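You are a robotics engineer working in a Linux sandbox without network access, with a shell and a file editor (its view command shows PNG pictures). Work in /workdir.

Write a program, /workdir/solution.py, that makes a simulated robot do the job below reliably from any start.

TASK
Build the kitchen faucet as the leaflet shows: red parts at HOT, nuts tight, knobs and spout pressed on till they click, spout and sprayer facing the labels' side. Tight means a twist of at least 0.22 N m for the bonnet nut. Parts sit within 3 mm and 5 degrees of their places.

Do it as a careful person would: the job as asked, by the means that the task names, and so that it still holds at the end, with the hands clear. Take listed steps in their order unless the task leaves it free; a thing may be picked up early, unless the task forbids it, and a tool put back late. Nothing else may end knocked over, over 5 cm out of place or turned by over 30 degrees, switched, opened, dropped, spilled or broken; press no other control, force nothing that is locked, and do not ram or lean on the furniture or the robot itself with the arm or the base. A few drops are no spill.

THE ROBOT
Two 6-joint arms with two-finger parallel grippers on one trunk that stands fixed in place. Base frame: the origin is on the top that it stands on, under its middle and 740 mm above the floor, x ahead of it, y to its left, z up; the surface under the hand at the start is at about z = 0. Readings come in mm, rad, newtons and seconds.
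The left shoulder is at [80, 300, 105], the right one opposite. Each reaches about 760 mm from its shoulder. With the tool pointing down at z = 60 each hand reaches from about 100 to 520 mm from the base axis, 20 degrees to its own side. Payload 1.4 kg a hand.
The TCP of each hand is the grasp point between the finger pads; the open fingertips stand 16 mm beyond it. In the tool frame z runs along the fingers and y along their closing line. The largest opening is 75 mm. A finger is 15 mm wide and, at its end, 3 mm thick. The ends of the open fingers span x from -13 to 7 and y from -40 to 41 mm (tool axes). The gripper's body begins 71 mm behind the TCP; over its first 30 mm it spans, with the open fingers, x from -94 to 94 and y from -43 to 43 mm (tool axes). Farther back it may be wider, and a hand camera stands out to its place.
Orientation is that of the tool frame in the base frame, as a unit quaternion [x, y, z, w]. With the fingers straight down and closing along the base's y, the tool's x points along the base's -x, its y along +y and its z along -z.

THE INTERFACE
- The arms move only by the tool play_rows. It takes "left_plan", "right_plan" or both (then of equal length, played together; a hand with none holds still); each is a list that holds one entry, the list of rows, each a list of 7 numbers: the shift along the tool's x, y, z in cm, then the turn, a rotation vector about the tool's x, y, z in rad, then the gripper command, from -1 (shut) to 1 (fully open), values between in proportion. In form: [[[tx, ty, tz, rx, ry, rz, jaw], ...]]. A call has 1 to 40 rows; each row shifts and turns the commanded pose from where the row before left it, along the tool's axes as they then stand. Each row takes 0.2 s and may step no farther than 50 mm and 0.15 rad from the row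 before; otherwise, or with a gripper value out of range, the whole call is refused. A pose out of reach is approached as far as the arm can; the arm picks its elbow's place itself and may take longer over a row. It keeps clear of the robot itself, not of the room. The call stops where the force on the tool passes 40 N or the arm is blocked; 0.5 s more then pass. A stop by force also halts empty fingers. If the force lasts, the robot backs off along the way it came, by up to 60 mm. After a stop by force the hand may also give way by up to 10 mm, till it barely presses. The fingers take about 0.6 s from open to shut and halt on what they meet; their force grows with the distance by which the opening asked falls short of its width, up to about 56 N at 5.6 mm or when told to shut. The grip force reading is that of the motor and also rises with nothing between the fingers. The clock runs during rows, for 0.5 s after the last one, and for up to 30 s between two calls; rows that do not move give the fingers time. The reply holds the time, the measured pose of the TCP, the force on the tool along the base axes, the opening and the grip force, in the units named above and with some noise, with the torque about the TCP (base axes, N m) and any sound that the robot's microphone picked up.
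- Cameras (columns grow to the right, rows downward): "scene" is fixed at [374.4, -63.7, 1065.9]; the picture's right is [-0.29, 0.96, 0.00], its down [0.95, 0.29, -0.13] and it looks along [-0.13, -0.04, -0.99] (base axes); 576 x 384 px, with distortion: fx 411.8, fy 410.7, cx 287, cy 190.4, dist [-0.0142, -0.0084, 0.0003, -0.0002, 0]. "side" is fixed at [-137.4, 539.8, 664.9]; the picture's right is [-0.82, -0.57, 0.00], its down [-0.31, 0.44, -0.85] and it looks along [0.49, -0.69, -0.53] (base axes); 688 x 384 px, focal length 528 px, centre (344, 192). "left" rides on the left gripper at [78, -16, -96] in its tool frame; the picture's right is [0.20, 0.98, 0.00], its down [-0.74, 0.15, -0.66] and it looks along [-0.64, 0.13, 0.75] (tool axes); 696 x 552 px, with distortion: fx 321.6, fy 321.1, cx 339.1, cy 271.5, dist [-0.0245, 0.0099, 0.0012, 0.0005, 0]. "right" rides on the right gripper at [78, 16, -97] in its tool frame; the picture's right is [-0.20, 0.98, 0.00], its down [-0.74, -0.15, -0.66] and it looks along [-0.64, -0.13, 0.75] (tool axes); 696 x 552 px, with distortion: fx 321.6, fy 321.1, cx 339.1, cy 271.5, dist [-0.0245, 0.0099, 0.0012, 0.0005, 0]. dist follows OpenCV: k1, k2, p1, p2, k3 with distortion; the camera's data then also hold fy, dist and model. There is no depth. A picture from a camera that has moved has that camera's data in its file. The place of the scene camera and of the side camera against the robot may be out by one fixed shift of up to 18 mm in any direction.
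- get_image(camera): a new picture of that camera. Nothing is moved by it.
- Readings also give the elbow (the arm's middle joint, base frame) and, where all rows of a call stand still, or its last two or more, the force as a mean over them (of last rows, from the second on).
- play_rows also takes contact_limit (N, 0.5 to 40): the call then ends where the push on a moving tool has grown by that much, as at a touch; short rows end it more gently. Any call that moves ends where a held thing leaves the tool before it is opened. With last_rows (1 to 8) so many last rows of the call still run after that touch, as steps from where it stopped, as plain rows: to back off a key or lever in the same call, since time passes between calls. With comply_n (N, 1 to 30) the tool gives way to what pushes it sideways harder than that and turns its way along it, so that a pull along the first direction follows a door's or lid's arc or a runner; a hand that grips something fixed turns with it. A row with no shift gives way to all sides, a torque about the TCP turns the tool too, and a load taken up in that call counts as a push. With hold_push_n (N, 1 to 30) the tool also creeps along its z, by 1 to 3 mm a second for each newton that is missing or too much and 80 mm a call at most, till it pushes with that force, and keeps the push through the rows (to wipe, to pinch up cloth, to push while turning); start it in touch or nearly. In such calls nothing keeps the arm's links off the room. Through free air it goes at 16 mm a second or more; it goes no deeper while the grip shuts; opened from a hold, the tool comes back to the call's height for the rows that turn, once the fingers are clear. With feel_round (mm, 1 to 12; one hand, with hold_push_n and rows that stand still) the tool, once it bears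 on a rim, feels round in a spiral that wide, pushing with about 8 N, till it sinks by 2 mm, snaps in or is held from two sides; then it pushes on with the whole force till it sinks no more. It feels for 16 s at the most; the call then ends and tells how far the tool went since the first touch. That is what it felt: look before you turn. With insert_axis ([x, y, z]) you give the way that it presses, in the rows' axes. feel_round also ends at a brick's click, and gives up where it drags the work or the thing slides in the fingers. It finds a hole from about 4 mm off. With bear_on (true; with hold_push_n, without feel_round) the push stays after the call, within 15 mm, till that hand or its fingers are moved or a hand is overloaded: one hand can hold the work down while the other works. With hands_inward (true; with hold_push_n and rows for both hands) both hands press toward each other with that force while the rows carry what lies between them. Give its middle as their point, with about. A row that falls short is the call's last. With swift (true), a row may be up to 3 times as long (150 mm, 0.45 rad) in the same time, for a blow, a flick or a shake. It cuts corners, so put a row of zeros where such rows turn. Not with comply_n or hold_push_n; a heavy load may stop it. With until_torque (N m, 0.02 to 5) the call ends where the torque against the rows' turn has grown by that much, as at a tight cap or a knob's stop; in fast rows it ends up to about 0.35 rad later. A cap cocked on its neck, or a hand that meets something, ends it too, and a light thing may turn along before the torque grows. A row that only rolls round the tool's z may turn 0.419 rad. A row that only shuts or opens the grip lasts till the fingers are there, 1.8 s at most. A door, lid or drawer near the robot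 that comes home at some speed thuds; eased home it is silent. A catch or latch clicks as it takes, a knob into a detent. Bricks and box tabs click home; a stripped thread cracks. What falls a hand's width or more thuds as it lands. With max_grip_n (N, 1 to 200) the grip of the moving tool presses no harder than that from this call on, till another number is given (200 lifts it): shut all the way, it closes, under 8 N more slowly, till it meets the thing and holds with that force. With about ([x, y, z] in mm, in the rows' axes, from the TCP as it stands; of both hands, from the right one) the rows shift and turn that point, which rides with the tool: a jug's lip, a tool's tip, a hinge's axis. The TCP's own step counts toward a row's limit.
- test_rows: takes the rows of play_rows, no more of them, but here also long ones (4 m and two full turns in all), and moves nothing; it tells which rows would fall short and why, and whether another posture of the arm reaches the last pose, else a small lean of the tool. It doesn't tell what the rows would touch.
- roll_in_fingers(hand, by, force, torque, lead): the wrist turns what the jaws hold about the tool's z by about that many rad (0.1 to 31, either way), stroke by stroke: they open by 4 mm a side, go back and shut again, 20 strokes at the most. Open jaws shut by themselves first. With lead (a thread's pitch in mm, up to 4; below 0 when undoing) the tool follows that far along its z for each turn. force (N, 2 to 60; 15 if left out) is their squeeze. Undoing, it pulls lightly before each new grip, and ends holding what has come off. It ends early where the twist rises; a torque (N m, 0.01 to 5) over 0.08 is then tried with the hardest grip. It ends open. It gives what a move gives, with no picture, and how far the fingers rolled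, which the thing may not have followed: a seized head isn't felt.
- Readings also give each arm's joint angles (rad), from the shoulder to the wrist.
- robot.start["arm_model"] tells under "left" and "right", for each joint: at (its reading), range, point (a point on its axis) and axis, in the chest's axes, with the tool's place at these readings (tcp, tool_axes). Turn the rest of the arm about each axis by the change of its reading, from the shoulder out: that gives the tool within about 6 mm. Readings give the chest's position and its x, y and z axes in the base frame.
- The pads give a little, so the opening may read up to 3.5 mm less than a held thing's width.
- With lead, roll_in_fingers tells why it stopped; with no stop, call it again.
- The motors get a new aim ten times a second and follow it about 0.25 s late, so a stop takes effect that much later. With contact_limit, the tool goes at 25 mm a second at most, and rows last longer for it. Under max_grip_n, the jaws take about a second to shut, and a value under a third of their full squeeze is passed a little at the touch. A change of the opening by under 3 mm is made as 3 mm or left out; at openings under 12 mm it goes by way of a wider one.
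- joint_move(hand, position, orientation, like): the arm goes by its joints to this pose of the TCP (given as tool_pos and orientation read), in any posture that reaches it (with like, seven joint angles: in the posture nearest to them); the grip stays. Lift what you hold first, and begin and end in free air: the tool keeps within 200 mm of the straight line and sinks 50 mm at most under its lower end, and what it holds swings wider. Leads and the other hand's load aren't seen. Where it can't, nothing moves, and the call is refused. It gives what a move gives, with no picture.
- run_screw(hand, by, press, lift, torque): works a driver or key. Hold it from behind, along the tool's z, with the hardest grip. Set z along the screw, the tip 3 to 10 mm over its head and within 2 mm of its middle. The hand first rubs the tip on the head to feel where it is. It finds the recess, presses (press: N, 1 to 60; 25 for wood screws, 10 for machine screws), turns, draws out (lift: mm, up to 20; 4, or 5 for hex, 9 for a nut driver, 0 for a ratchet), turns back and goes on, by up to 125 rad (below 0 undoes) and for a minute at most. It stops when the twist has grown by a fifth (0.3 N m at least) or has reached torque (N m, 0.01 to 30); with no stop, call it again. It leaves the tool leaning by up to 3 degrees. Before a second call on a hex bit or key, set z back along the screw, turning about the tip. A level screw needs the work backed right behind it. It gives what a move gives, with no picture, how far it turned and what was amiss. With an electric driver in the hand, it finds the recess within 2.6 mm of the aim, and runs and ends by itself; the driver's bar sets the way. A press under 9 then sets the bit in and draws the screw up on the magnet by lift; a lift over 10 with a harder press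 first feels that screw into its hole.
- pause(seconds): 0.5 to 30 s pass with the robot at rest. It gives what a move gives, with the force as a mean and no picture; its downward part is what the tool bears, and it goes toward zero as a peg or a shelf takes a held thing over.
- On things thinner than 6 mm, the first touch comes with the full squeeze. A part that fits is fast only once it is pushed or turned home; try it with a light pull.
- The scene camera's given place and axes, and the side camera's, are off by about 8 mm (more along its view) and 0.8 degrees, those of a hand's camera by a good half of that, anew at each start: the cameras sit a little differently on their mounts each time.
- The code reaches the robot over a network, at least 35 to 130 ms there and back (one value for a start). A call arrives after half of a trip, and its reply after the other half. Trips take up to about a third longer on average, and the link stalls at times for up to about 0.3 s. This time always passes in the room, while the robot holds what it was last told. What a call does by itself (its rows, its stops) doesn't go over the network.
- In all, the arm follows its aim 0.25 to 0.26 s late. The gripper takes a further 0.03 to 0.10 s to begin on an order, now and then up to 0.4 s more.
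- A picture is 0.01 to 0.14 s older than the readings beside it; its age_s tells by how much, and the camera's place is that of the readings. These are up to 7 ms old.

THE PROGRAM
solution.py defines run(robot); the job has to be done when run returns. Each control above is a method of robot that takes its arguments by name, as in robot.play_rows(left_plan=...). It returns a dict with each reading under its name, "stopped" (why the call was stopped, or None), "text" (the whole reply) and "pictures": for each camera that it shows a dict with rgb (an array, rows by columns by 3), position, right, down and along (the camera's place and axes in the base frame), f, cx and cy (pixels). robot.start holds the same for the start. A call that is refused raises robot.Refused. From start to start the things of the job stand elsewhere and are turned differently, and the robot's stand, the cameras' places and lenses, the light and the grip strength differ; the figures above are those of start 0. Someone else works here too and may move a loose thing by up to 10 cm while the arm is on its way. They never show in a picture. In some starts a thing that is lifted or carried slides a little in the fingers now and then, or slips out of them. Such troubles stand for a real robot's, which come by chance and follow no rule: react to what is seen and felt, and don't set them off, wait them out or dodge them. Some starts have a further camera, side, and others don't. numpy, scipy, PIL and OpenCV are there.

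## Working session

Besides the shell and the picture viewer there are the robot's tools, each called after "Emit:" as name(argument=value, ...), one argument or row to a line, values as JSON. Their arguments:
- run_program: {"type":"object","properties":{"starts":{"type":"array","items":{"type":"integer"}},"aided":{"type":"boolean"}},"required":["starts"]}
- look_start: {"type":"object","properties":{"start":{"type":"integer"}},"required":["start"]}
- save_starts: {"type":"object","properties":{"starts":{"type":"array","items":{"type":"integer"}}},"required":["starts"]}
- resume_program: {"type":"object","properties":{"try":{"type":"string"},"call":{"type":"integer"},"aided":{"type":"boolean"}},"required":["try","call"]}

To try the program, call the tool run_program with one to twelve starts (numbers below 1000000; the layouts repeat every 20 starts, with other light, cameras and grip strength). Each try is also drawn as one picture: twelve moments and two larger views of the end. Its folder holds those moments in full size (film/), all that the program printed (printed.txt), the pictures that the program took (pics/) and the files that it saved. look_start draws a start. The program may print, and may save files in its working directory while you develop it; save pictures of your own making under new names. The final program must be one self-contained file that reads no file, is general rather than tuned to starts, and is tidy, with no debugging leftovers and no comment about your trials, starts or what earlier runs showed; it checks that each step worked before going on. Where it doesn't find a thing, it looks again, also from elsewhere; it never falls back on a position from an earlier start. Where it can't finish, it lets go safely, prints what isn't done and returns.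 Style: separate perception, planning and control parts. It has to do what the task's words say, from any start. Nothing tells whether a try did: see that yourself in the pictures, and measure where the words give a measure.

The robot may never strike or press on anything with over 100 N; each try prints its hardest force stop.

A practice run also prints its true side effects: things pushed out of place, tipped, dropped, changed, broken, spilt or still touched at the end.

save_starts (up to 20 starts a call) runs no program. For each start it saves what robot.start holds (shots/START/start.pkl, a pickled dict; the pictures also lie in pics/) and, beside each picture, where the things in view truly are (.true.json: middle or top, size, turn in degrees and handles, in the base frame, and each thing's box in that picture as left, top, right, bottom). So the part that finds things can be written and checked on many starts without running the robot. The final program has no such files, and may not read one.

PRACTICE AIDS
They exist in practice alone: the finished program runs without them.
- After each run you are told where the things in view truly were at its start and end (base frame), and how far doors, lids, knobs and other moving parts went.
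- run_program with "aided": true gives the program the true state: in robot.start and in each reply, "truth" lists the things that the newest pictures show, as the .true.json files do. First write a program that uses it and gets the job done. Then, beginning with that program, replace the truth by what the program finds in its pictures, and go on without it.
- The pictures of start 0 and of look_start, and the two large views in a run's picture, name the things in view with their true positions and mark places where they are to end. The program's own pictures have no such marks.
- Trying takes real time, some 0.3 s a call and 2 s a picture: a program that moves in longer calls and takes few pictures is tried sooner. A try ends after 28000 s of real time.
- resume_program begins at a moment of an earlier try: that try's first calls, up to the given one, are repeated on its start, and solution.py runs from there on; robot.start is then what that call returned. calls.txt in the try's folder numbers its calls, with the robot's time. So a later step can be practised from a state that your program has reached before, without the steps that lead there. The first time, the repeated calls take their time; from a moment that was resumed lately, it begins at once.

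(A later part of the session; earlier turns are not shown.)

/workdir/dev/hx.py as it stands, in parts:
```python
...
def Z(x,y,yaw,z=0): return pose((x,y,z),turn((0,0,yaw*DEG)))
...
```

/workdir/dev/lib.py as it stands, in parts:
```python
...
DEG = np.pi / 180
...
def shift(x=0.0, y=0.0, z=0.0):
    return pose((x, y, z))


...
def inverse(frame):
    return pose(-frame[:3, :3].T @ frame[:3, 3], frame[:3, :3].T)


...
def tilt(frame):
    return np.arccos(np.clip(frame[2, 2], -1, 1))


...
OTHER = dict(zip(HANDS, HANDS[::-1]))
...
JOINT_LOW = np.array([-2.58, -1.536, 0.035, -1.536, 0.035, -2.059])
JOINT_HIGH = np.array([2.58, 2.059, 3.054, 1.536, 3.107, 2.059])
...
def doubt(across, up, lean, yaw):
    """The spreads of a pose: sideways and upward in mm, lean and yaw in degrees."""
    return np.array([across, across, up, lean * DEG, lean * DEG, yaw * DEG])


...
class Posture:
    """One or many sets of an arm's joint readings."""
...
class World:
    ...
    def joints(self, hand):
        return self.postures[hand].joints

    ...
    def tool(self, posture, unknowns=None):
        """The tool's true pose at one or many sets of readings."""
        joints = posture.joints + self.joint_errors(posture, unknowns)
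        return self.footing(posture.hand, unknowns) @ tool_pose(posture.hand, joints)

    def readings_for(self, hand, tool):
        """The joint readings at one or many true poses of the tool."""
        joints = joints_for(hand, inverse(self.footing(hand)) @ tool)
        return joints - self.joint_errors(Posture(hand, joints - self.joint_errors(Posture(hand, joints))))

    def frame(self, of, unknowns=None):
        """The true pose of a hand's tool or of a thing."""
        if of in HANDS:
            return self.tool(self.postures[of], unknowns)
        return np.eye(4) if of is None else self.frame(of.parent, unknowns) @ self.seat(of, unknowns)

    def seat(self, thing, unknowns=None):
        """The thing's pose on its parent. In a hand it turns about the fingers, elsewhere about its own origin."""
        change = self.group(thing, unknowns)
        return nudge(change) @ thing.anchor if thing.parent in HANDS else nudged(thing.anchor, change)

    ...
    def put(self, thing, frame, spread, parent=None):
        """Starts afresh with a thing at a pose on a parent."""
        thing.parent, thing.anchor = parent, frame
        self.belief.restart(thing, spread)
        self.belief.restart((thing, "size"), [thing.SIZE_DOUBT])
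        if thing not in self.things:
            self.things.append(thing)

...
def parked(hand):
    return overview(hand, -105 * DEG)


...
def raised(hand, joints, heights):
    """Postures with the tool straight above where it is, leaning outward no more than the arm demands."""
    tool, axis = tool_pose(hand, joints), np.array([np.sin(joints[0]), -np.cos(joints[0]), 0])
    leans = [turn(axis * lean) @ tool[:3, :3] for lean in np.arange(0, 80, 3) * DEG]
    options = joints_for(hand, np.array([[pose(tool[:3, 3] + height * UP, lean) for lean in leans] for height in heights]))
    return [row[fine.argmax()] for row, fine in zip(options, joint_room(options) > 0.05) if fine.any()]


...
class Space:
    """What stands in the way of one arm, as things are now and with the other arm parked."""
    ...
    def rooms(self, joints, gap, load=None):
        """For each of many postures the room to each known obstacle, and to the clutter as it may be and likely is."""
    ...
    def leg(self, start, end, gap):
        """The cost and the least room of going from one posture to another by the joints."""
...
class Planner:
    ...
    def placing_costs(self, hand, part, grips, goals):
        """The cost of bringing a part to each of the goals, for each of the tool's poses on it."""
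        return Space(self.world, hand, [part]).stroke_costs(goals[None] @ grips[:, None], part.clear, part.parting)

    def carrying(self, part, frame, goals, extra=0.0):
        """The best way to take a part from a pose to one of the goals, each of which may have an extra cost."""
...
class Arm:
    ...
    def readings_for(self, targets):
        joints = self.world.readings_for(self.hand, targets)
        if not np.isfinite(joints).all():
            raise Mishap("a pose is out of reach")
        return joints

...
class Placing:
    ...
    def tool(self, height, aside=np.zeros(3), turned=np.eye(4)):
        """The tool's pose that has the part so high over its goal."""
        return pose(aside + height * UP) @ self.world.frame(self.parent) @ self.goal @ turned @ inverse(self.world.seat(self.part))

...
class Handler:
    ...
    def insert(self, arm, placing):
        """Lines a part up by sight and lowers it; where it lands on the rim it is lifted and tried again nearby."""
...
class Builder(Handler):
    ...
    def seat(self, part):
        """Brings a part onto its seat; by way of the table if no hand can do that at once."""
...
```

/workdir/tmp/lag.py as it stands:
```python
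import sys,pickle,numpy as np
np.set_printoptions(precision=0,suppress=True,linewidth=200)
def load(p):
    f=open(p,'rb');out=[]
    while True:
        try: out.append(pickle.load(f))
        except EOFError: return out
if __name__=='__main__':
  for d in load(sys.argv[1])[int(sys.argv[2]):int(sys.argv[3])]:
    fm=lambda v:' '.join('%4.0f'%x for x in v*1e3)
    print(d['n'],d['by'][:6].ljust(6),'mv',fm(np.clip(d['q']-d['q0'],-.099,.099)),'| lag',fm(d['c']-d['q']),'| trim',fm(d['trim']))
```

```bash
cd /workdir && ./lg 030_start4 291 425 t r k w | cut -c1-330; python3 tmp/lag.py runs/030_start4/lag.pkl 298 307 | cut -c1-220
```

```text
291 left bonnet nut [0.1 -0.0 0.2 0.0]
291 STEP 7 seat red knob
291 route r [33, 40]
293 route l [40, 40]
296 route l [26]
300 settled x2 [-1.0 0.9 -1.4] [0.0 -0.1 0.1]
304 settled x3 [-3.9 2.2 -4.7] [0.4 0.8 0.0]
306 felt [-3.3 1.3 -4.1] [0.2 0.5 -0.0] F [-1.0, 0.5, -0.1]
306 !! seat red knob: the fingers met something at the red knob
310 route l [17, 40]
323 route r [40, 40]
340 stock body [373.2 -43.8] -0 | red knob [398.0 144.2] 0 | blue knob [445.1 244.3] 1 | holder [385.8 -324.4] 82 | spout [440.0 -331.9] -98 | side sprayer [428.7 -405.2] -22 | spout ring [205.9 -348.5] 0
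340 route l [40, 40]
342 route l [26]
346 settled x2 [-0.3 0.4 -0.9] [-0.1 -0.1 -0.1]
348 felt [-1.7 0.7 -0.8] [-0.2 -0.1 0.3] F [-0.2, -1.0, 0.5]
348 reached red knob left cost 0.7 pitch 0 head 90 goal 23 miss [-1.7 0.7 -0.8]
349 gap 45.9 58.0
351 route l [23, 22]
358 settled x3 [-2.6 1.7 -4.3] [0.4 0.7 0.0]
362 settled x3 [-2.9 1.5 -4.9] [0.6 0.8 0.1]
366 settled x3 [-2.9 1.9 -5.0] [0.6 0.9 0.0]
367 >> row 3 (left): touch
367 felt [-0.0 0.3 2.0] [0.3 0.5 0.2] F [-0.6, 0.0, 1.7]
368 entered red knob [-0.5 0.3 0.4] -> [-0.4 0.0 0.5]
374 left red knob [0.6 0.5 0.2 0.0]
374 STEP 8 press red knob
374 route l [22]
376 route l [25]
379 settled x1 [-0.5 0.7 -2.0] [0.3 0.4 0.1]
381 settled x1 [-0.2 -0.3 -1.8] [0.2 0.2 -0.1]
382 felt [-0.1 -0.3 -1.6] [0.3 0.3 -0.1] F [2.0, -1.6, 0.5]
382 reached red knob left cost 0.1 pitch 10 head -0 goal None miss [-0.1 -0.3 -1.6]
383 gap 45.7 58.4
384 bear 6 moved [-0.3 0.4 -1.5] [0.1 0.2 0.0] F [-0.2, -1.5, 6.0] T [0.03, 0.04, 0.0]
385 bear 13 moved [-0.8 -0.1 -1.2] [0.1 0.2 -0.1] F [0.3, 0.0, 12.3] T [0.0, -0.01, -0.02]
386 >> heard: snap
386 bear 19 moved [0.1 0.1 -2.0] [0.1 0.1 0.0] F [0.2, -1.3, 19.6] T [-0.02, -0.04, 0.02]
391 left red knob [0.4 0.5 0.3 0.0]
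391 STEP 9 seat blue knob
391 route l [34, 26]
393 route l [24]
397 settled x2 [1.0 -0.1 1.0] [-0.1 -0.2 0.1]
399 settled x1 [-0.8 -0.1 -0.8] [-0.0 0.1 0.1]
400 felt [-0.8 0.3 1.4] [-0.1 -0.2 0.1] F [0.3, -0.8, 0.1]
400 reached blue knob left cost 0.6 pitch 30 head 0 goal 20 miss [-0.8 0.3 1.4]
401 gap 45.9 57.6
403 !! seat blue knob: the blue knob can't be set down as it is held
403 route l [23]
407 felt [1.9 1.4 2.6] [-0.2 -0.6 -0.0] F [0.8, -0.6, 2.9]
413 route l [24]
415 route l [24]
418 settled x1 [-0.6 0.4 0.8] [-0.1 0.0 0.1]
420 felt [-0.5 -0.5 0.1] [-0.0 0.0 -0.0] F [0.8, -1.0, 0.8]
420 reached blue knob left cost 0.6 pitch 30 head 1 goal 20 miss [-0.5 -0.5 0.1]
421 gap 45.8 58.0
423 !! seat blue knob: the blue knob can't be set down as it is held
423 route l [23]
409 set_op mv   -1    0   -0    0    0   -0 | lag   -1    1   -0   -1    0   -0 | trim    0    0    0    0    0    0
410 trace  mv    3  -26  -57   89    0   -0 | lag   -3  -12   -7    5   -0    0 | trim    0    0    0    0    0    0
412 trace  mv   -0  -26  -59   85    0   -1 | lag   -2  -10  -10    7   -0   -0 | trim    0    0    0    0    0    0
413 bear_d mv    3    0   -0   -0    0    1 | lag   -3   -0    0    0   -0   -1 | trim    0    0    0    0    0    0
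414 follow mv   -4   -1   -1   -8  -26  -14 | lag   -7   -5    6   -6   -7   -8 | trim    0    0    0    0    0    0
416 follow mv   -2   -0    2   -2   -0   -1 | lag   -9   -6    5   -4   -9  -10 | trim    0    0    0    0    0    0
417 trace  mv   -1    9   73  -90   -0   -2 | lag   -9   17    5  -10  -10   -9 | trim    0    0    0    0    0    0
418 settle mv   -6    8   -3    0   -7   -9 | lag   -1    4   -1   -3   -2    1 | trim    0    0    0    0    0    0
420 trace  mv   -2   34   60  -95   -1    3 | lag    1    8    7   -8   -1    3 | trim   -0    1   -0   -1   -0    0
```

```bash
cd /workdir && cat tmp/lag.py; cat > tmp/lag2.py <<'E'
import pickle,sys,numpy as np
f=open(sys.argv[1],'rb');a,b=int(sys.argv[2]),int(sys.argv[3])
while True:
    try:d=pickle.load(f)
    except EOFError:break
    if a<=d['n']<=b:
        p=lambda v:' '.join('%5.0f'%(x*1000) for x in v)
        print(d['n'],d['by'][:6],'q',p(d['q']),'| lag',p(d['c']-d['q']),'| trim',p(d['trim']),d['F'],d['T'])
E
python3 tmp/lag2.py runs/030_start4/lag.pkl 298 307;python3 tmp/lag2.py runs/030_start4/lag.pkl 353 368
```

```text
import sys,pickle,numpy as np
np.set_printoptions(precision=0,suppress=True,linewidth=200)
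def load(p):
    f=open(p,'rb');out=[]
    while True:
        try: out.append(pickle.load(f))
        except EOFError: return out
if __name__=='__main__':
  for d in load(sys.argv[1])[int(sys.argv[2]):int(sys.argv[3])]:
    fm=lambda v:' '.join('%4.0f'%x for x in v*1e3)
    print(d['n'],d['by'][:6].ljust(6),'mv',fm(np.clip(d['q']-d['q0'],-.099,.099)),'| lag',fm(d['c']-d['q']),'| trim',fm(d['trim']))
298 trace q  -401   364  1686   993  1918  1464 | lag    -7    20   -23     8    -2    -4 | trim     0     0     0     0     0     0 [-1.6, 0.8, -1.0] [0.01, -0.03, -0.04]
299 settle q  -407   370  1677  1004  1915  1463 | lag     0     8   -22     5     1    -3 | trim     0     0     0     0     0     0 [0.4, 0.0, 0.7] [0.0, 0.01, 0.03]
300 settle q  -406   372  1668   998  1914  1459 | lag    -0    10   -25    12     2     0 | trim     0     4   -12     2     0    -1 [0.8, -0.3, -0.1] [-0.01, -0.05, 0.02]
302 settle q  -408   373  1668  1006  1919  1459 | lag     0    10   -24     9    -1    -1 | trim    -0     7   -12     8     1    -1 [0.2, 0.5, 0.0] [0.03, 0.02, -0.03]
303 settle q  -407   375  1669  1007  1918  1463 | lag    -1    10   -25     9    -1    -5 | trim     0     8   -12     8     0    -1 [0.2, -0.5, -0.7] [0.02, 0.02, 0.0]
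304 settle q  -407   379  1671  1006  1916  1459 | lag    -1     6   -28    10     0    -3 | trim    -0     8   -12     9    -0    -2 [-1.1, -0.1, -0.1] [0.03, 0.01, 0.03]
305 trace q  -407   400  1724   929  1917  1459 | lag    -1    13   -12    -3     0    -3 | trim    -0     8   -12     9     0    -2 [0.4, 0.5, 1.3] [0.02, -0.02, 0.0]
306 feel_t q  -408   400  1733   917  1917  1459 | lag    -1    13   -27     6     1    -3 | trim    -0     8   -12     9     0    -2 [-1.0, 0.5, -0.1] [0.01, 0.02, 0.01]
307 bear_d q  -408   396  1755   901  1916  1459 | lag    -0     4   -22    16     0    -0 | trim     0     0     0     0     0     0 [3.5, 0.0, 1.2] [-0.02, -0.04, 0.01]
354 trace q  -566   389  1319  1384  1578 -1826 | lag    -3    22   -34    11     3     4 | trim     0     0     0     0     0     0 [1.6, -0.4, 0.1] [0.03, 0.03, -0.04]
355 trace q  -564   391  1316  1389  1578 -1824 | lag    -4    18   -37     9     3     2 | trim     0     0     0     0     0     0 [1.6, -1.0, 1.3] [0.06, 0.01, 0.0]
356 settle q  -567   391  1326  1381  1580 -1820 | lag    -1    13   -39    13     1    -3 | trim     0     0     0     0     0     0 [-0.8, 0.9, -1.0] [0.02, 0.0, 0.03]
357 settle q  -569   399  1311  1389  1578 -1824 | lag     1    15   -36    14     2     1 | trim    -0    10   -12     9    -0    -1 [0.8, -0.2, -1.7] [0.05, -0.01, -0.03]
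358 settle q  -568   406  1307  1392  1580 -1822 | lag    -1    10   -32    14     0    -1 | trim    -0    12   -12    12    -0    -0 [1.2, -0.7, -0.1] [0.04, 0.0, 0.02]
360 settle q  -568   404  1309  1391  1576 -1822 | lag     0    11   -33    14     2    -2 | trim    -0    12   -12    12    -1    -0 [-0.4, 0.0, -0.1] [0.0, -0.02, 0.01]
361 settle q  -567   406  1309  1391  1580 -1822 | lag    -0     9   -33    14    -1    -2 | trim    -0    12   -12    12    -1    -1 [1.1, -0.4, -0.5] [-0.01, 0.02, -0.01]
362 settle q  -569   407  1306  1394  1576 -1826 | lag     1     8   -30    12     2     1 | trim    -0    12   -12    12    -1    -1 [-0.6, -0.6, -0.6] [0.03, -0.02, -0.02]
364 settle q  -566   405  1306  1393  1576 -1826 | lag    -1     9   -30    12     1     2 | trim     0    11   -12    12    -1    -0 [1.5, -1.4, 0.5] [0.02, 0.03, -0.03]
365 settle q  -567   406  1307  1392  1575 -1824 | lag    -0     8   -31    14     2     1 | trim    -0    11   -12    12    -1     0 [-1.2, 0.3, -0.3] [-0.01, -0.02, 0.03]
366 settle q  -567   407  1306  1395  1576 -1824 | lag    -0     6   -30    10     1     1 | trim    -0    11   -12    12    -1     0 [-0.9, 0.1, -0.5] [-0.03, -0.04, 0.03]
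367 trace q  -567   407  1374  1318  1576 -1826 | lag    -1    -2     3    -5     1     3 | trim    -0    10   -12    12    -1     1 [-0.6, 0.0, 1.7] [0.04, -0.02, 0.0]
```

```bash
cd /workdir && cat > tmp/lag2.py <<'E'
import pickle,sys,numpy as np
f=open(sys.argv[1],'rb');a,b=int(sys.argv[2]),int(sys.argv[3]);h=sys.argv[4] if len(sys.argv)>4 else None
while True:
    try:d=pickle.load(f)
    except EOFError:break
    if a<=d['n']<=b and (h is None or d['hand'][0]==h):
        p=lambda v:' '.join('%5.0f'%(x*1000) for x in v)
        print(d['n'],d['hand'][0],d['by'][:6].ljust(6),'q',p(d['q']),'| lag',p(d['c']-d['q']),'|',len(d['way']),d['ok'],np.round(d['F']).astype(int))
E
python3 tmp/lag2.py runs/030_start4/lag.pkl 185 297 l | tail -22;python3 tmp/lag2.py runs/030_start4/lag.pkl 308 354 l; ./lg 030_start4 195 208 w; sed -n 200,212p runs/030_start4/calls.txt | cut -c1-200
```

```text
185 l set_op q  -650   479  1323  1368  1414 -1913 | lag     1    -6    18   -12     2     0 | 1 True [0 0 0]
186 l trace  q  -707   482  1323  1314  1756  1689 | lag    -3    -3    23    -9    -4    14 | 34 True [0 0 0]
187 l bear_d q  -705   483  1320  1317  1758  1689 | lag    -2    -1     2    -4    -2    -0 | 1 True [-2  2 -2]
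188 l set_op q  -706   487  1307  1325  1757  1688 | lag    -0    -5    16   -11    -2     1 | 1 True [-2  1 -1]
189 l trace  q  -648   485  1321  1368  1418 -1906 | lag    -1   -13    20   -12    -1    -7 | 29 True [0 0 0]
190 l set_op q  -648   485  1318  1372  1418 -1909 | lag    -0   -12    23   -16    -1    -4 | 1 True [ 0 -1  1]
191 l trace  q  -648   485  1318  1278  1404 -1354 | lag    -0    -0     0    -0     0    -0 | 34 False [0 0 1]
192 l bear_d q  -648   485  1318  1278  1404 -1354 | lag    -0    -0     0     0     0    -0 | 1 True [ 1 -1  0]
193 l set_op q  -648   485  1318  1278  1404 -1356 | lag    -0     0    -0    -0     0     2 | 1 True [0 0 0]
195 l trace  q  -648   479  1342  1352  1414 -1902 | lag    -1    -6    -1     3     3   -11 | 5 True [0 0 0]
196 l set_op q  -649   479  1342  1351  1412 -1906 | lag     1    -6    -1     5     4    -7 | 1 True [0 0 0]
197 l trace  q  -647   476  1346  1319  1406 -1754 | lag    -0    -0     0    -0     0     0 | 36 False [-1  1  0]
198 l bear_d q  -648   477  1346  1319  1405 -1752 | lag     1    -0     0     0     2    -2 | 1 True [0 0 0]
199 l set_op q  -647   477  1346  1318  1406 -1752 | lag    -0    -0     0     0     0    -2 | 1 True [1 0 1]
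201 l trace  q  -649   476  1346  1349  1407 -1911 | lag     1    -4    -5     7     8    -2 | 2 True [ 1  0 -1]
202 l bear_d q  -649   477  1346  1347  1407 -1909 | lag    -0    -0    -0     2    -0    -2 | 1 True [ 1 -1  1]
203 l set_op q  -648   476  1349  1346  1407 -1911 | lag    -1    -0    -3     3    -0     0 | 1 True [2 0 1]
204 l trace  q  -646   477  1290  1406  1407 -1909 | lag    -2     1   -10     7    -0    -2 | 2 True [-1  2 -1]
206 l trace  q  -647   477  1222  1469  1407 -1909 | lag    -2     8    -9     6    -0    -2 | 2 True [-3  2 -2]
207 l follow q  1831  -165  1475  1480  2178 -1913 | lag     1   -10     8     4     3    -7 | 24 True [ 2 -2 -1]
295 l follow q  -397   340  1604  1091  1906  1464 | lag    -2    19   -14    -0     9    -5 | 47 True [0 0 0]
297 l follow q  -403   346  1605  1089  1913  1464 | lag    -4    17   -20     5     3    -4 | 2 True [-1  0  0]
308 l trace  q  -409   372  1727   968  1917  1459 | lag     1    -5   -31    14    -0     0 | 2 True [ 0  0 -1]
309 l trace  q  -408   347  1661  1056  1917  1459 | lag     0     1   -38    20    -0     0 | 4 True [0 0 0]
311 l follow q  -227  -183  1512  1469   796  1321 | lag     1     8   -28    15   -11   -12 | 13 True [1 0 1]
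312 l follow q  -226  -183  1512  1469   796  1323 | lag    -1     9   -28    15   -11   -14 | 2 True [1 0 0]
314 l follow q  -393  -183  1502  1484  2351 -1290 | lag    -9     9   -19    -0     5   -19 | 23 True [0 0 0]
316 l follow q   215  -183  1503  1494  2355 -1286 | lag    -5     8   -19   -10     1   -23 | 6 True [0 0 0]
318 l follow q   823  -167  1480  1496  2354 -1288 | lag    -2    -7     4   -12     2   -21 | 6 True [0 1 0]
320 l follow q  1426  -159  1470  1490  2358 -1300 | lag     6   -16    14    -7    -2    -9 | 6 True [0 1 0]
322 l follow q  1829  -160  1475  1478  2187 -1908 | lag     4   -15     9     5    -5   -12 | 9 True [0 1 0]
341 l follow q  -332   290  1698  1100  1578 -1861 | lag    -8    22   -19     8    -8    -8 | 24 True [0 1 0]
343 l follow q  -333   291  1703  1098  1577 -1861 | lag    -8    19   -22     9    -8   -10 | 2 True [ 1 -1  0]
344 l trace  q  -333   317  1772  1009  1577 -1861 | lag    -9    17   -16     6    -9   -11 | 2 True [-1  0  1]
345 l settle q  -337   325  1769  1017  1570 -1869 | lag    -4     4   -22     5    -1    -1 | 7 True [-1  0  0]
346 l settle q  -339   326  1756  1014  1571 -1868 | lag    -2     4   -20    10    -1    -3 | 7 True [ 0  0 -1]
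348 l trace  q  -339   347  1821   928  1572 -1868 | lag    -3    16   -20     9    -3     3 | 3 True [ 0 -1  0]
349 l set_op q  -341   349  1822   927  1571 -1864 | lag    -2    14   -20    11    -2    -1 | 1 True [0 0 1]
350 l trace  q  -340   326  1780  1004  1571 -1864 | lag    -2    -8   -31    10     2    -1 | 4 True [ 0  0 -1]
352 l follow q  -563   387  1253  1447  1578 -1826 | lag    -5    29   -56    25     1     3 | 8 True [-3  2 -3]
354 l trace  q  -566   389  1319  1384  1578 -1826 | lag    -3    22   -34    11     3     4 | 2 True [2 0 0]
196 gap 33.8 58.3
197 >> row 8 (left): the torque grew by the amount asked
197 stroke 36 rows -> False turned -8.5 F [-0.6, 1.0, -0.4] T [0.01, 0.0, -0.03] gap 33.8
206 left bonnet nut [0.6 1.1 0.1 0.0]
206 STEP 5 seat bonnet nut
200 445.2 s joint_move
201 446.3 s play_rows
202 447.1 s play_rows
203 448.0 s play_rows
204 449.1 s play_rows
205 449.2 s get_image
206 451.1 s play_rows
207 458.1 s play_rows
208 467.8 s play_rows
209 470.2 s play_rows
210 470.3 s get_image
211 471.9 s play_rows
212 473.0 s play_rows
```

```bash
cd /workdir && cat dev/hx.py | head -60; cat > tmp/d30.py <<'E'
import sys,os;sys.path.insert(0,'/workdir/dev');os.chdir('/workdir/tmp')
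from hx import *
np.set_printoptions(precision=2,suppress=True,linewidth=200)
n,i,B=pickle.load(open('/workdir/runs/030_start4/ck09.pkl','rb'))
W=B.world;part=B.kit.knobs[1];body=B.kit.body
goals=part.seat@part.turns
c=B.planner.carrying(part,W.frame(part),W.frame(body)@goals);print(c)
g=part.grips[c.grip]
print(B.planner.placing_costs('left',part,g[None],W.frame(body)@goals))
T=W.frame(body)@goals@g
for h in (0,12,24): print(h,W.readings_for('left',shift(z=h)@T)[17:23])
print(JOINT_LOW,JOINT_HIGH)
E
OMP_NUM_THREADS=1 python3 tmp/d30.py
```

```text
"""dev harness: call counter, checkpoints, overlays"""
import pickle,os,time,glob
from lib import *
import lib
np.set_printoptions(precision=2,suppress=True,linewidth=200)
def P(p,yaw=0,pitch=0): return pose(p,aim(yaw*DEG,pitch*DEG))
def Z(x,y,yaw,z=0): return pose((x,y,z),turn((0,0,yaw*DEG)))
def extra(r): return [l for l in r['text'].split('\n') if l.strip() and not l.startswith(('clock','left_','right_','chest','stops so far')) and 'joints allow' not in l]
class Rec:
    def __init__(s,robot,n=0): s.r=robot;s.start=robot.start;s.n=n;s.Refused=robot.Refused;s.last=robot.start;s.truth=robot.start.get('truth');s.log=[]
    def __getattr__(s,name):
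        if name.startswith('__') or name=='r': raise AttributeError(name)
        def f(**k):
            r=getattr(s.r,name)(**k);s.n+=1
            if r.get('truth'): s.truth=r['truth']
            if name!='get_image':
                s.last=r;e=extra(r)
                if e: print(f'  [{s.n}] >>',' | '.join(e)[:420])
            s.log.append((s.n,name,k,r));return r
        return f
def overlay(W,v,things,path,zoom=None):
    im=cv2.convertScaleAbs(v.rgb[...,::-1],alpha=1.3);s=2;im=cv2.resize(im,None,fx=s,fy=s,interpolation=cv2.INTER_CUBIC)
    for t in things:
        o=W.outline(v,t,W.belief.mean)
        if o:
            for u in o.place(W.belief.mean)[0]: cv2.circle(im,tuple(np.round((u+.5)*s-.5).astype(int)),1,(0,255,0),-1)
    cv2.imwrite(path,im[::-1,::-1],[cv2.IMWRITE_JPEG_QUALITY,88])
def save(name,R,*objs):
    arms=[a for o in objs if isinstance(o,dict) for a in o.values() if isinstance(a,Arm)]
    for a in arms: a.robot=None
    pickle.dump((R.n,os.getcwd(),objs),open(f'/workdir/tmp/ck_{name}.pkl','wb'));print('checkpoint',name,'call',R.n,os.getcwd())
    for a in arms: a.robot=R
def load(name,robot):
    n,_,objs=pickle.load(open(f'/workdir/tmp/ck_{name}.pkl','rb'));R=Rec(robot,n)
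    for o in objs:
        if isinstance(o,dict):
            for a in o.values():
                if isinstance(a,Arm): a.robot=R
    return (R,*objs)
Choice(cost=np.float64(0.6665434047132025), hand='left', grip=np.int64(96), goal=np.int64(20))
[[ inf  inf  inf  inf  inf  inf  inf  inf  inf  inf  inf  inf  inf  inf  inf  inf  inf  inf  inf  inf 0.1  0.11  inf  inf]]
0 [[  nan   nan   nan   nan   nan   nan]
 [-0.92  1.01  0.36  1.29  1.89  0.63]
 [-0.94  0.86  0.65  1.08  1.76  0.37]
 [-0.97  0.82  0.72  1.02  1.62  0.12]
 [-0.99  0.83  0.7   1.04  1.48 -0.13]
 [-1.01  0.91  0.56  1.15  1.34 -0.38]]
12 [[  nan   nan   nan   nan   nan   nan]
 [  nan   nan   nan   nan   nan   nan]
 [-0.94  0.91  0.51  1.17  1.76  0.37]
 [-0.97  0.85  0.62  1.09  1.62  0.12]
 [-0.99  0.87  0.59  1.11  1.48 -0.13]
 [-1.01  0.98  0.36  1.27  1.34 -0.38]]
24 [[  nan   nan   nan   nan   nan   nan]
 [  nan   nan   nan   nan   nan   nan]
 [  nan   nan   nan   nan   nan   nan]
 [-0.97  0.91  0.46  1.19  1.62  0.12]
 [-0.99  0.94  0.41  1.23  1.48 -0.13]
 [  nan   nan   nan   nan   nan   nan]]
[-2.58 -1.54  0.04 -1.54  0.04 -2.06] [2.58 2.06 3.05 1.54 3.11 2.06]
```

```bash
cd /workdir && ./lg 030_start3 0 50 t r k w s | cut -c1-300; ./lg 030_start1 30 50 t r k w | cut -c1-330
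```

```text
0 STEP 0 seat deck plate
33 stock body [325.4 -44.6] 0 | red knob [315.4 120.7] 0 | blue knob [439.3 252.1] -0 | bonnet nut [190.4 155.4] -0 | bonnet nut [272.9 262.4] 0 | holder [335.3 -312.2] 92 | spout [390.7 -309.6] -88 | deck plate [183.7 -95.2] 134 | red cartridge [354.6 224.3] 10 | blue cartridge [209.6 213.6] 26 | s
33 route l [40, 36]
36 see l pla .83 2.2/0.3; pla .82 1.3/0.7
36 route l [21]
39 see l pla .81 1.1/0.1; pla .84 2.1/0.4
40 felt [0.3 -0.7 1.7] [-0.3 -0.3 0.1] F [0.6, -0.4, 0.4]
40 reached deck plate left cost 0.8 pitch 10 head -136 goal 1 miss [0.3 -0.7 1.7]
41 gap 53.5 52.9
41 way_out [-17.3 10.0 0.0]
44 see l pla .82 1.1/2.7; pla .81 1.2/2.8
44 tight l [-5, 28, 23] body@2
46 see l pla .47 0.6/1.8; pla .61 5.3/1.8; pla .55 10.2/2.9; spo .54 1.8/0.2
33 find spout 0.49
33 find red cartridge 0.47
33 find blue cartridge 0.44
33 find spout ring 0.43
33 stock body [375.5 -198.1] -0 | red knob [451.1 -21.0] -0 | blue knob [530.4 81.7] -0 | bonnet nut [169.5 -46.9] 0 | bonnet nut [192.8 -116.1] 0 | holder [389.4 -461.5] 109 | spout [441.7 -442.9] -71 | deck plate [294.7 -223.2] 173 | red cartridge [228.9 -35.1] 177 | blue cartridge [173.0 101.5] 150 | side sprayer [162.0 -466.
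33 route r [25, 14]
36 route r [10]
40 settled x1 [-0.5 -0.4 -0.5] [0.0 0.1 -0.0]
41 felt [-1.6 -0.4 0.0] [-0.0 0.1 0.1] F [-0.2, 0.7, 0.8]
41 reached deck plate right cost 2.2 pitch 10 head 83 goal 1 miss [-1.6 -0.4 0.0]
42 gap 53.6 57.3
42 way_out [-10.0 -17.3 0.0]
45 tight r [-3, -1, 29, 7] body@5 body@4
```

```bash
cd /workdir && ./crop 2 0.55 0 0 1392 1104 030_start3 36 44 46 030_start1 45 && echo ok
```

```text
ok
```

View /workdir/tmp/a.png

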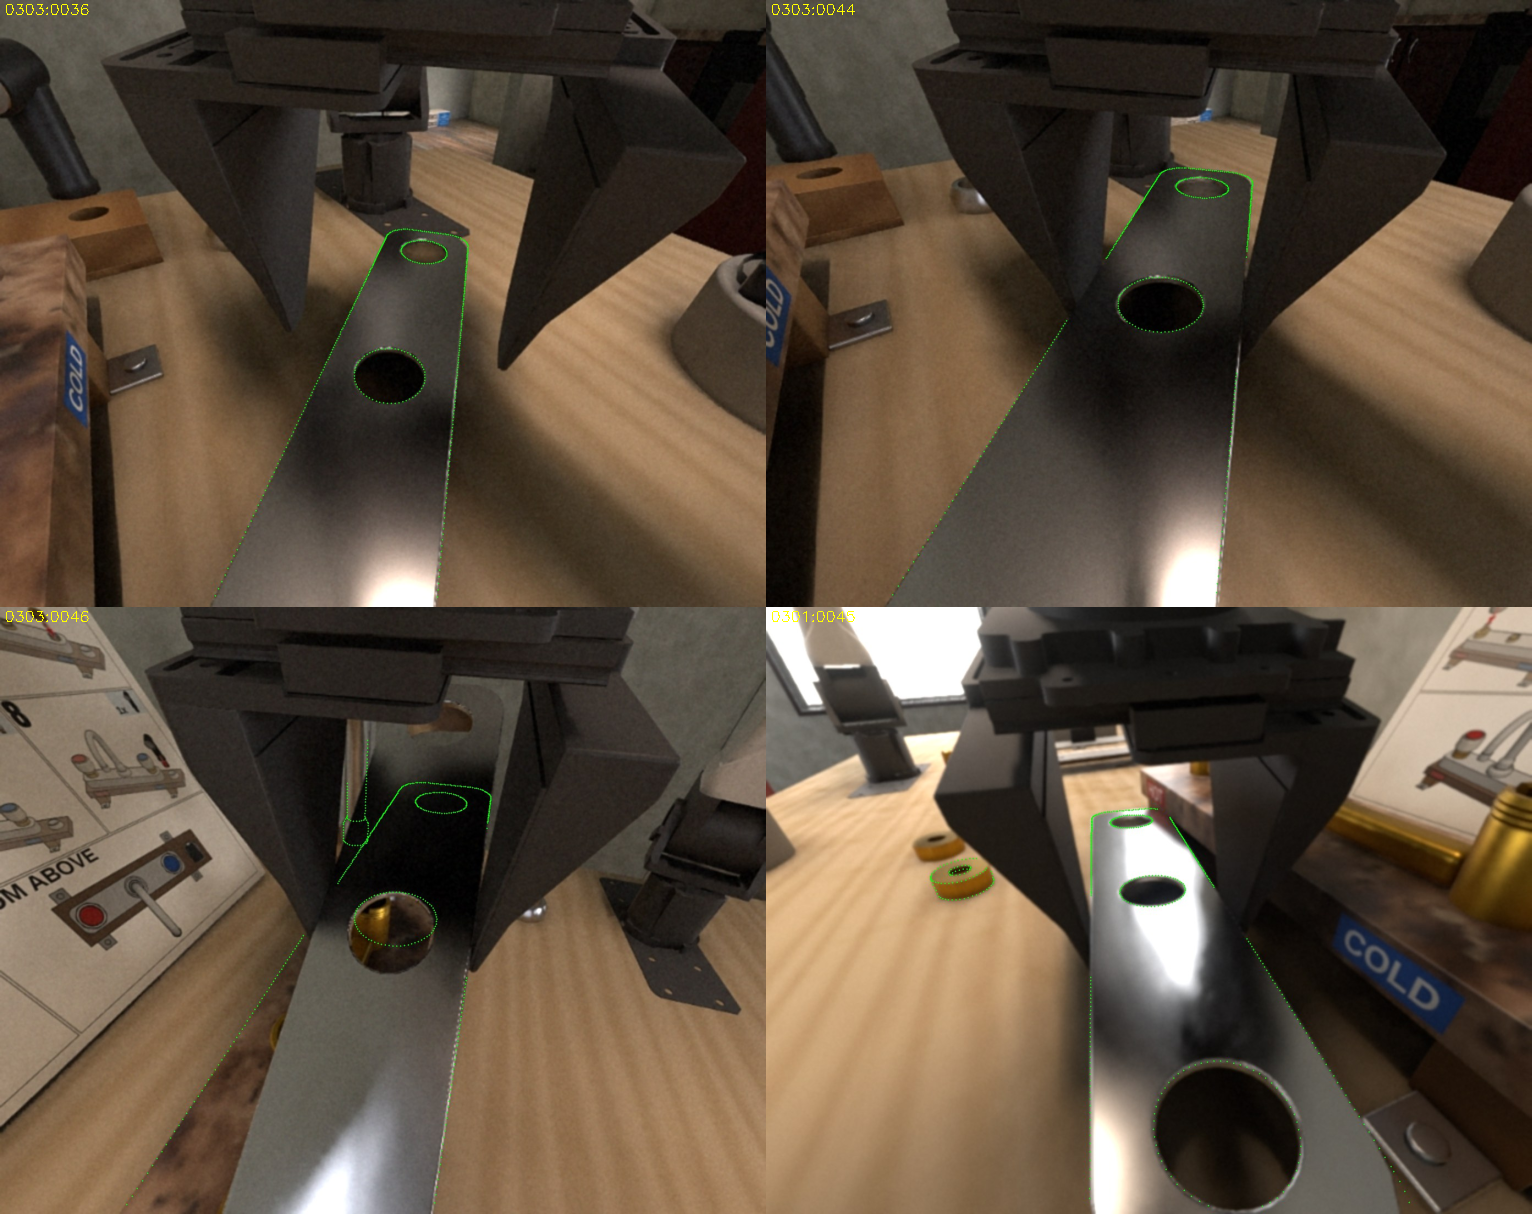

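```bash
cd /workdir && cat > tmp/d31.py <<'E'
import sys,os;sys.path.insert(0,'/workdir/dev');os.chdir('/workdir/tmp')
from hx import *
def load(p):
    f=open(p,'rb');out=[]
    while True:
        try: out.append(pickle.load(f))
        except EOFError: return out
for run,hand,xy,yaw,n in (('030_start3','left',(183.7,-95.2),134,43),('030_start1','right',(294.7,-223.2),173,44)):
    _,i,B=pickle.load(open(f'/workdir/runs/{run}/ck01.pkl','rb'));W=B.world;part=B.kit.plate
    L={d['n']:d for d in load(f'/workdir/runs/{run}/lag.pkl')}
    W.postures[hand]=Posture(hand,L[n-2]['q']);W.postures[OTHER[hand]]=Posture(OTHER[hand],parked(OTHER[hand]))
    W.put(part,inverse(W.frame(hand))@Z(*xy,yaw),doubt(1,1,1,1),hand)
    W.postures[hand]=Posture(hand,L[n]['q']);W.gaps[hand]=53.5
    print(run,L[n]['by'],'q',L[n]['q'],'plate',W.frame(part)[:3,3],'hold',W.seat(part)[:3,3])
    S=Space(W,hand);q=W.joints(hand)
    for h,node in zip((30,65,110,170,240),raised(hand,q,(30,65,110,170,240))):
        k,_,_=S.rooms(np.linspace(q,node,9),53.5,part)
        F=W.tool(Posture(hand,node))@W.seat(part)
        print(h,'tilt %.0f'%(tilt(F)/DEG),'body room',k[1].round(0),'leg',np.round(S.leg(q,node,53.5)))
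    print('way',np.round(L[n+2]['way'][[0,1,2,3,5,8]],2))
E
OMP_NUM_THREADS=1 python3 tmp/d31.py
```

```text
030_start3 trace q [-1.34  0.51  1.52  0.92  1.72  1.07] plate [180.12 -91.57   4.79] hold [ 3.1   0.84 21.53]
30 tilt 1 body room [-5. -5. -5. -4. -1. -2. -5. -5. -5.] leg [4797.   -5.]
65 tilt 1 body room [-5. -5.  0. -5. -5.  0.  8. 16. 25.] leg [6241.   -5.]
110 tilt 1 body room [-5. -2. -6.  1. 15. 25. 30. 36. 40.] leg [7544.   -6.]
170 tilt 7 body room [-5. -4.  0. 21. 25. 38. 40. 40. 40.] leg [9928.   -7.]
240 tilt 19 body room [-5. -8. 14. 24. 40. 40. 40. 40. 40.] leg [12593.    -8.]
way [[-1.37  0.47  1.46  1.01  1.73  1.03]
 [-1.36  0.47  1.41  1.06  1.73  1.04]
 [-1.35  0.48  1.35  1.1   1.73  1.06]
 [-1.35  0.48  1.3   1.15  1.72  1.07]
 [-1.34  0.49  1.23  1.22  1.72  1.07]
 [-1.32  0.52  1.06  1.36  1.72  1.04]]
030_start1 trace q [ 0.23 -0.1   2.28  0.9   1.33 -1.19] plate [ 290.67 -223.52    8.01] hold [-21.92  -4.8   29.77]
30 tilt 4 body room [-2. -2. -2. -2. -2. -2. -1. -1. -0.] leg [2657.   -2.]
65 tilt 4 body room [-2. -3. -3. -3.  1.  8. 16. 23. 31.] leg [3841.   -3.]
110 tilt 4 body room [-2. -4. -4.  7. 19. 26. 32. 40. 40.] leg [5020.   -4.]
170 tilt 10 body room [-2. -8.  7. 17. 32. 40. 40. 40. 40.] leg [9124.   -7.]
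240 tilt 25 body room [-2. -4.  8. 31. 40. 40. 40. 40. 40.] leg [17473.    -9.]
way [[ 0.22 -0.15  2.24  0.99  1.38 -1.23]
 [ 0.22 -0.15  2.21  1.01  1.35 -1.21]
 [ 0.22 -0.14  2.19  1.03  1.33 -1.2 ]
 [ 0.23 -0.14  2.18  1.03  1.32 -1.19]
 [ 0.23 -0.16  2.12  1.11  1.32 -1.19]
 [ 0.23 -0.17  2.01  1.23  1.32 -1.19]]
```

```bash
cd /workdir && python3 tmp/lag2.py runs/030_start3/lag.pkl 33 47; python3 tmp/lag2.py runs/030_start1/lag.pkl 39 47; grep -a "^\[4[1-5] " runs/030_start3/log.txt | cut -c1-250
```

```text
35 l follow q -1326   528  1359  1084  1739  1070 | lag    -3    17   -18     4     0    -1 | 52 True [-1  3 -1]
37 l follow q -1328   529  1354  1086  1738  1068 | lag    -1     7    -6     2     2     2 | 2 True [0 2 0]
38 l trace  q -1330   539  1410  1016  1736  1068 | lag     1    11     8    -6     5     2 | 2 True [ 0 -1  1]
40 l trace  q -1332   553  1466   945  1737  1066 | lag     1    11     6    -3     4     4 | 3 True [1 0 0]
41 l set_op q -1331   553  1471   943  1738  1066 | lag     0    12     1    -0     3     4 | 1 True [1 0 1]
42 l trace  q -1342   507  1544   871  1727  1061 | lag   -28   -21    14    27     6   -34 | 5 True [ 7 -6 -1]
43 l trace  q -1344   511  1518   918  1724  1068 | lag   -25   -43   -31    65    12   -40 | 5 True [ 6 -2 -9]
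45 l follow q -1005   635   898  1378  1723   555 | lag    34    23   -11    -1   -81    48 | 17 True [-6  1  0]
47 l trace  q -1003   625   969  1302  1721   534 | lag    37     8    17    -1   -92    44 | 3 True [-4 -6  5]
40 r settle q   282   -86  2224   964  1386 -1169 | lag     2    -1    -2    -0     2     1 | 7 True [1 0 0]
41 r trace  q   284   -68  2274   895  1388 -1169 | lag     1    11     3    -9     1     2 | 2 True [0 1 1]
42 r set_op q   282   -65  2276   874  1397 -1169 | lag     3     8     1    12    -8     2 | 1 True [ 0  0 -1]
43 r trace  q   234  -103  2312   850  1339 -1206 | lag   -16   -24    14    46    51   -28 | 5 True [ 8  7 -1]
44 r trace  q   229  -105  2283   899  1325 -1192 | lag   -10   -52   -33    86    70   -42 | 5 True [  6   7 -16]
46 r follow q   219   172  1607  1319  1274 -1389 | lag    -3    10   -17    -6   -10    -8 | 17 True [-3  1 -2]
[41 100s]   gap 53.5 52.9
[41 100s]   way_out [-17.3 10.0 0.0]
[44 104s]    see l deck plate 0.82/0.6 1.1mm 2.7d; deck plate 0.81/0.6 1.2mm 2.8d
[44 104s]   tight l [-5, 28, 23] body@2
```

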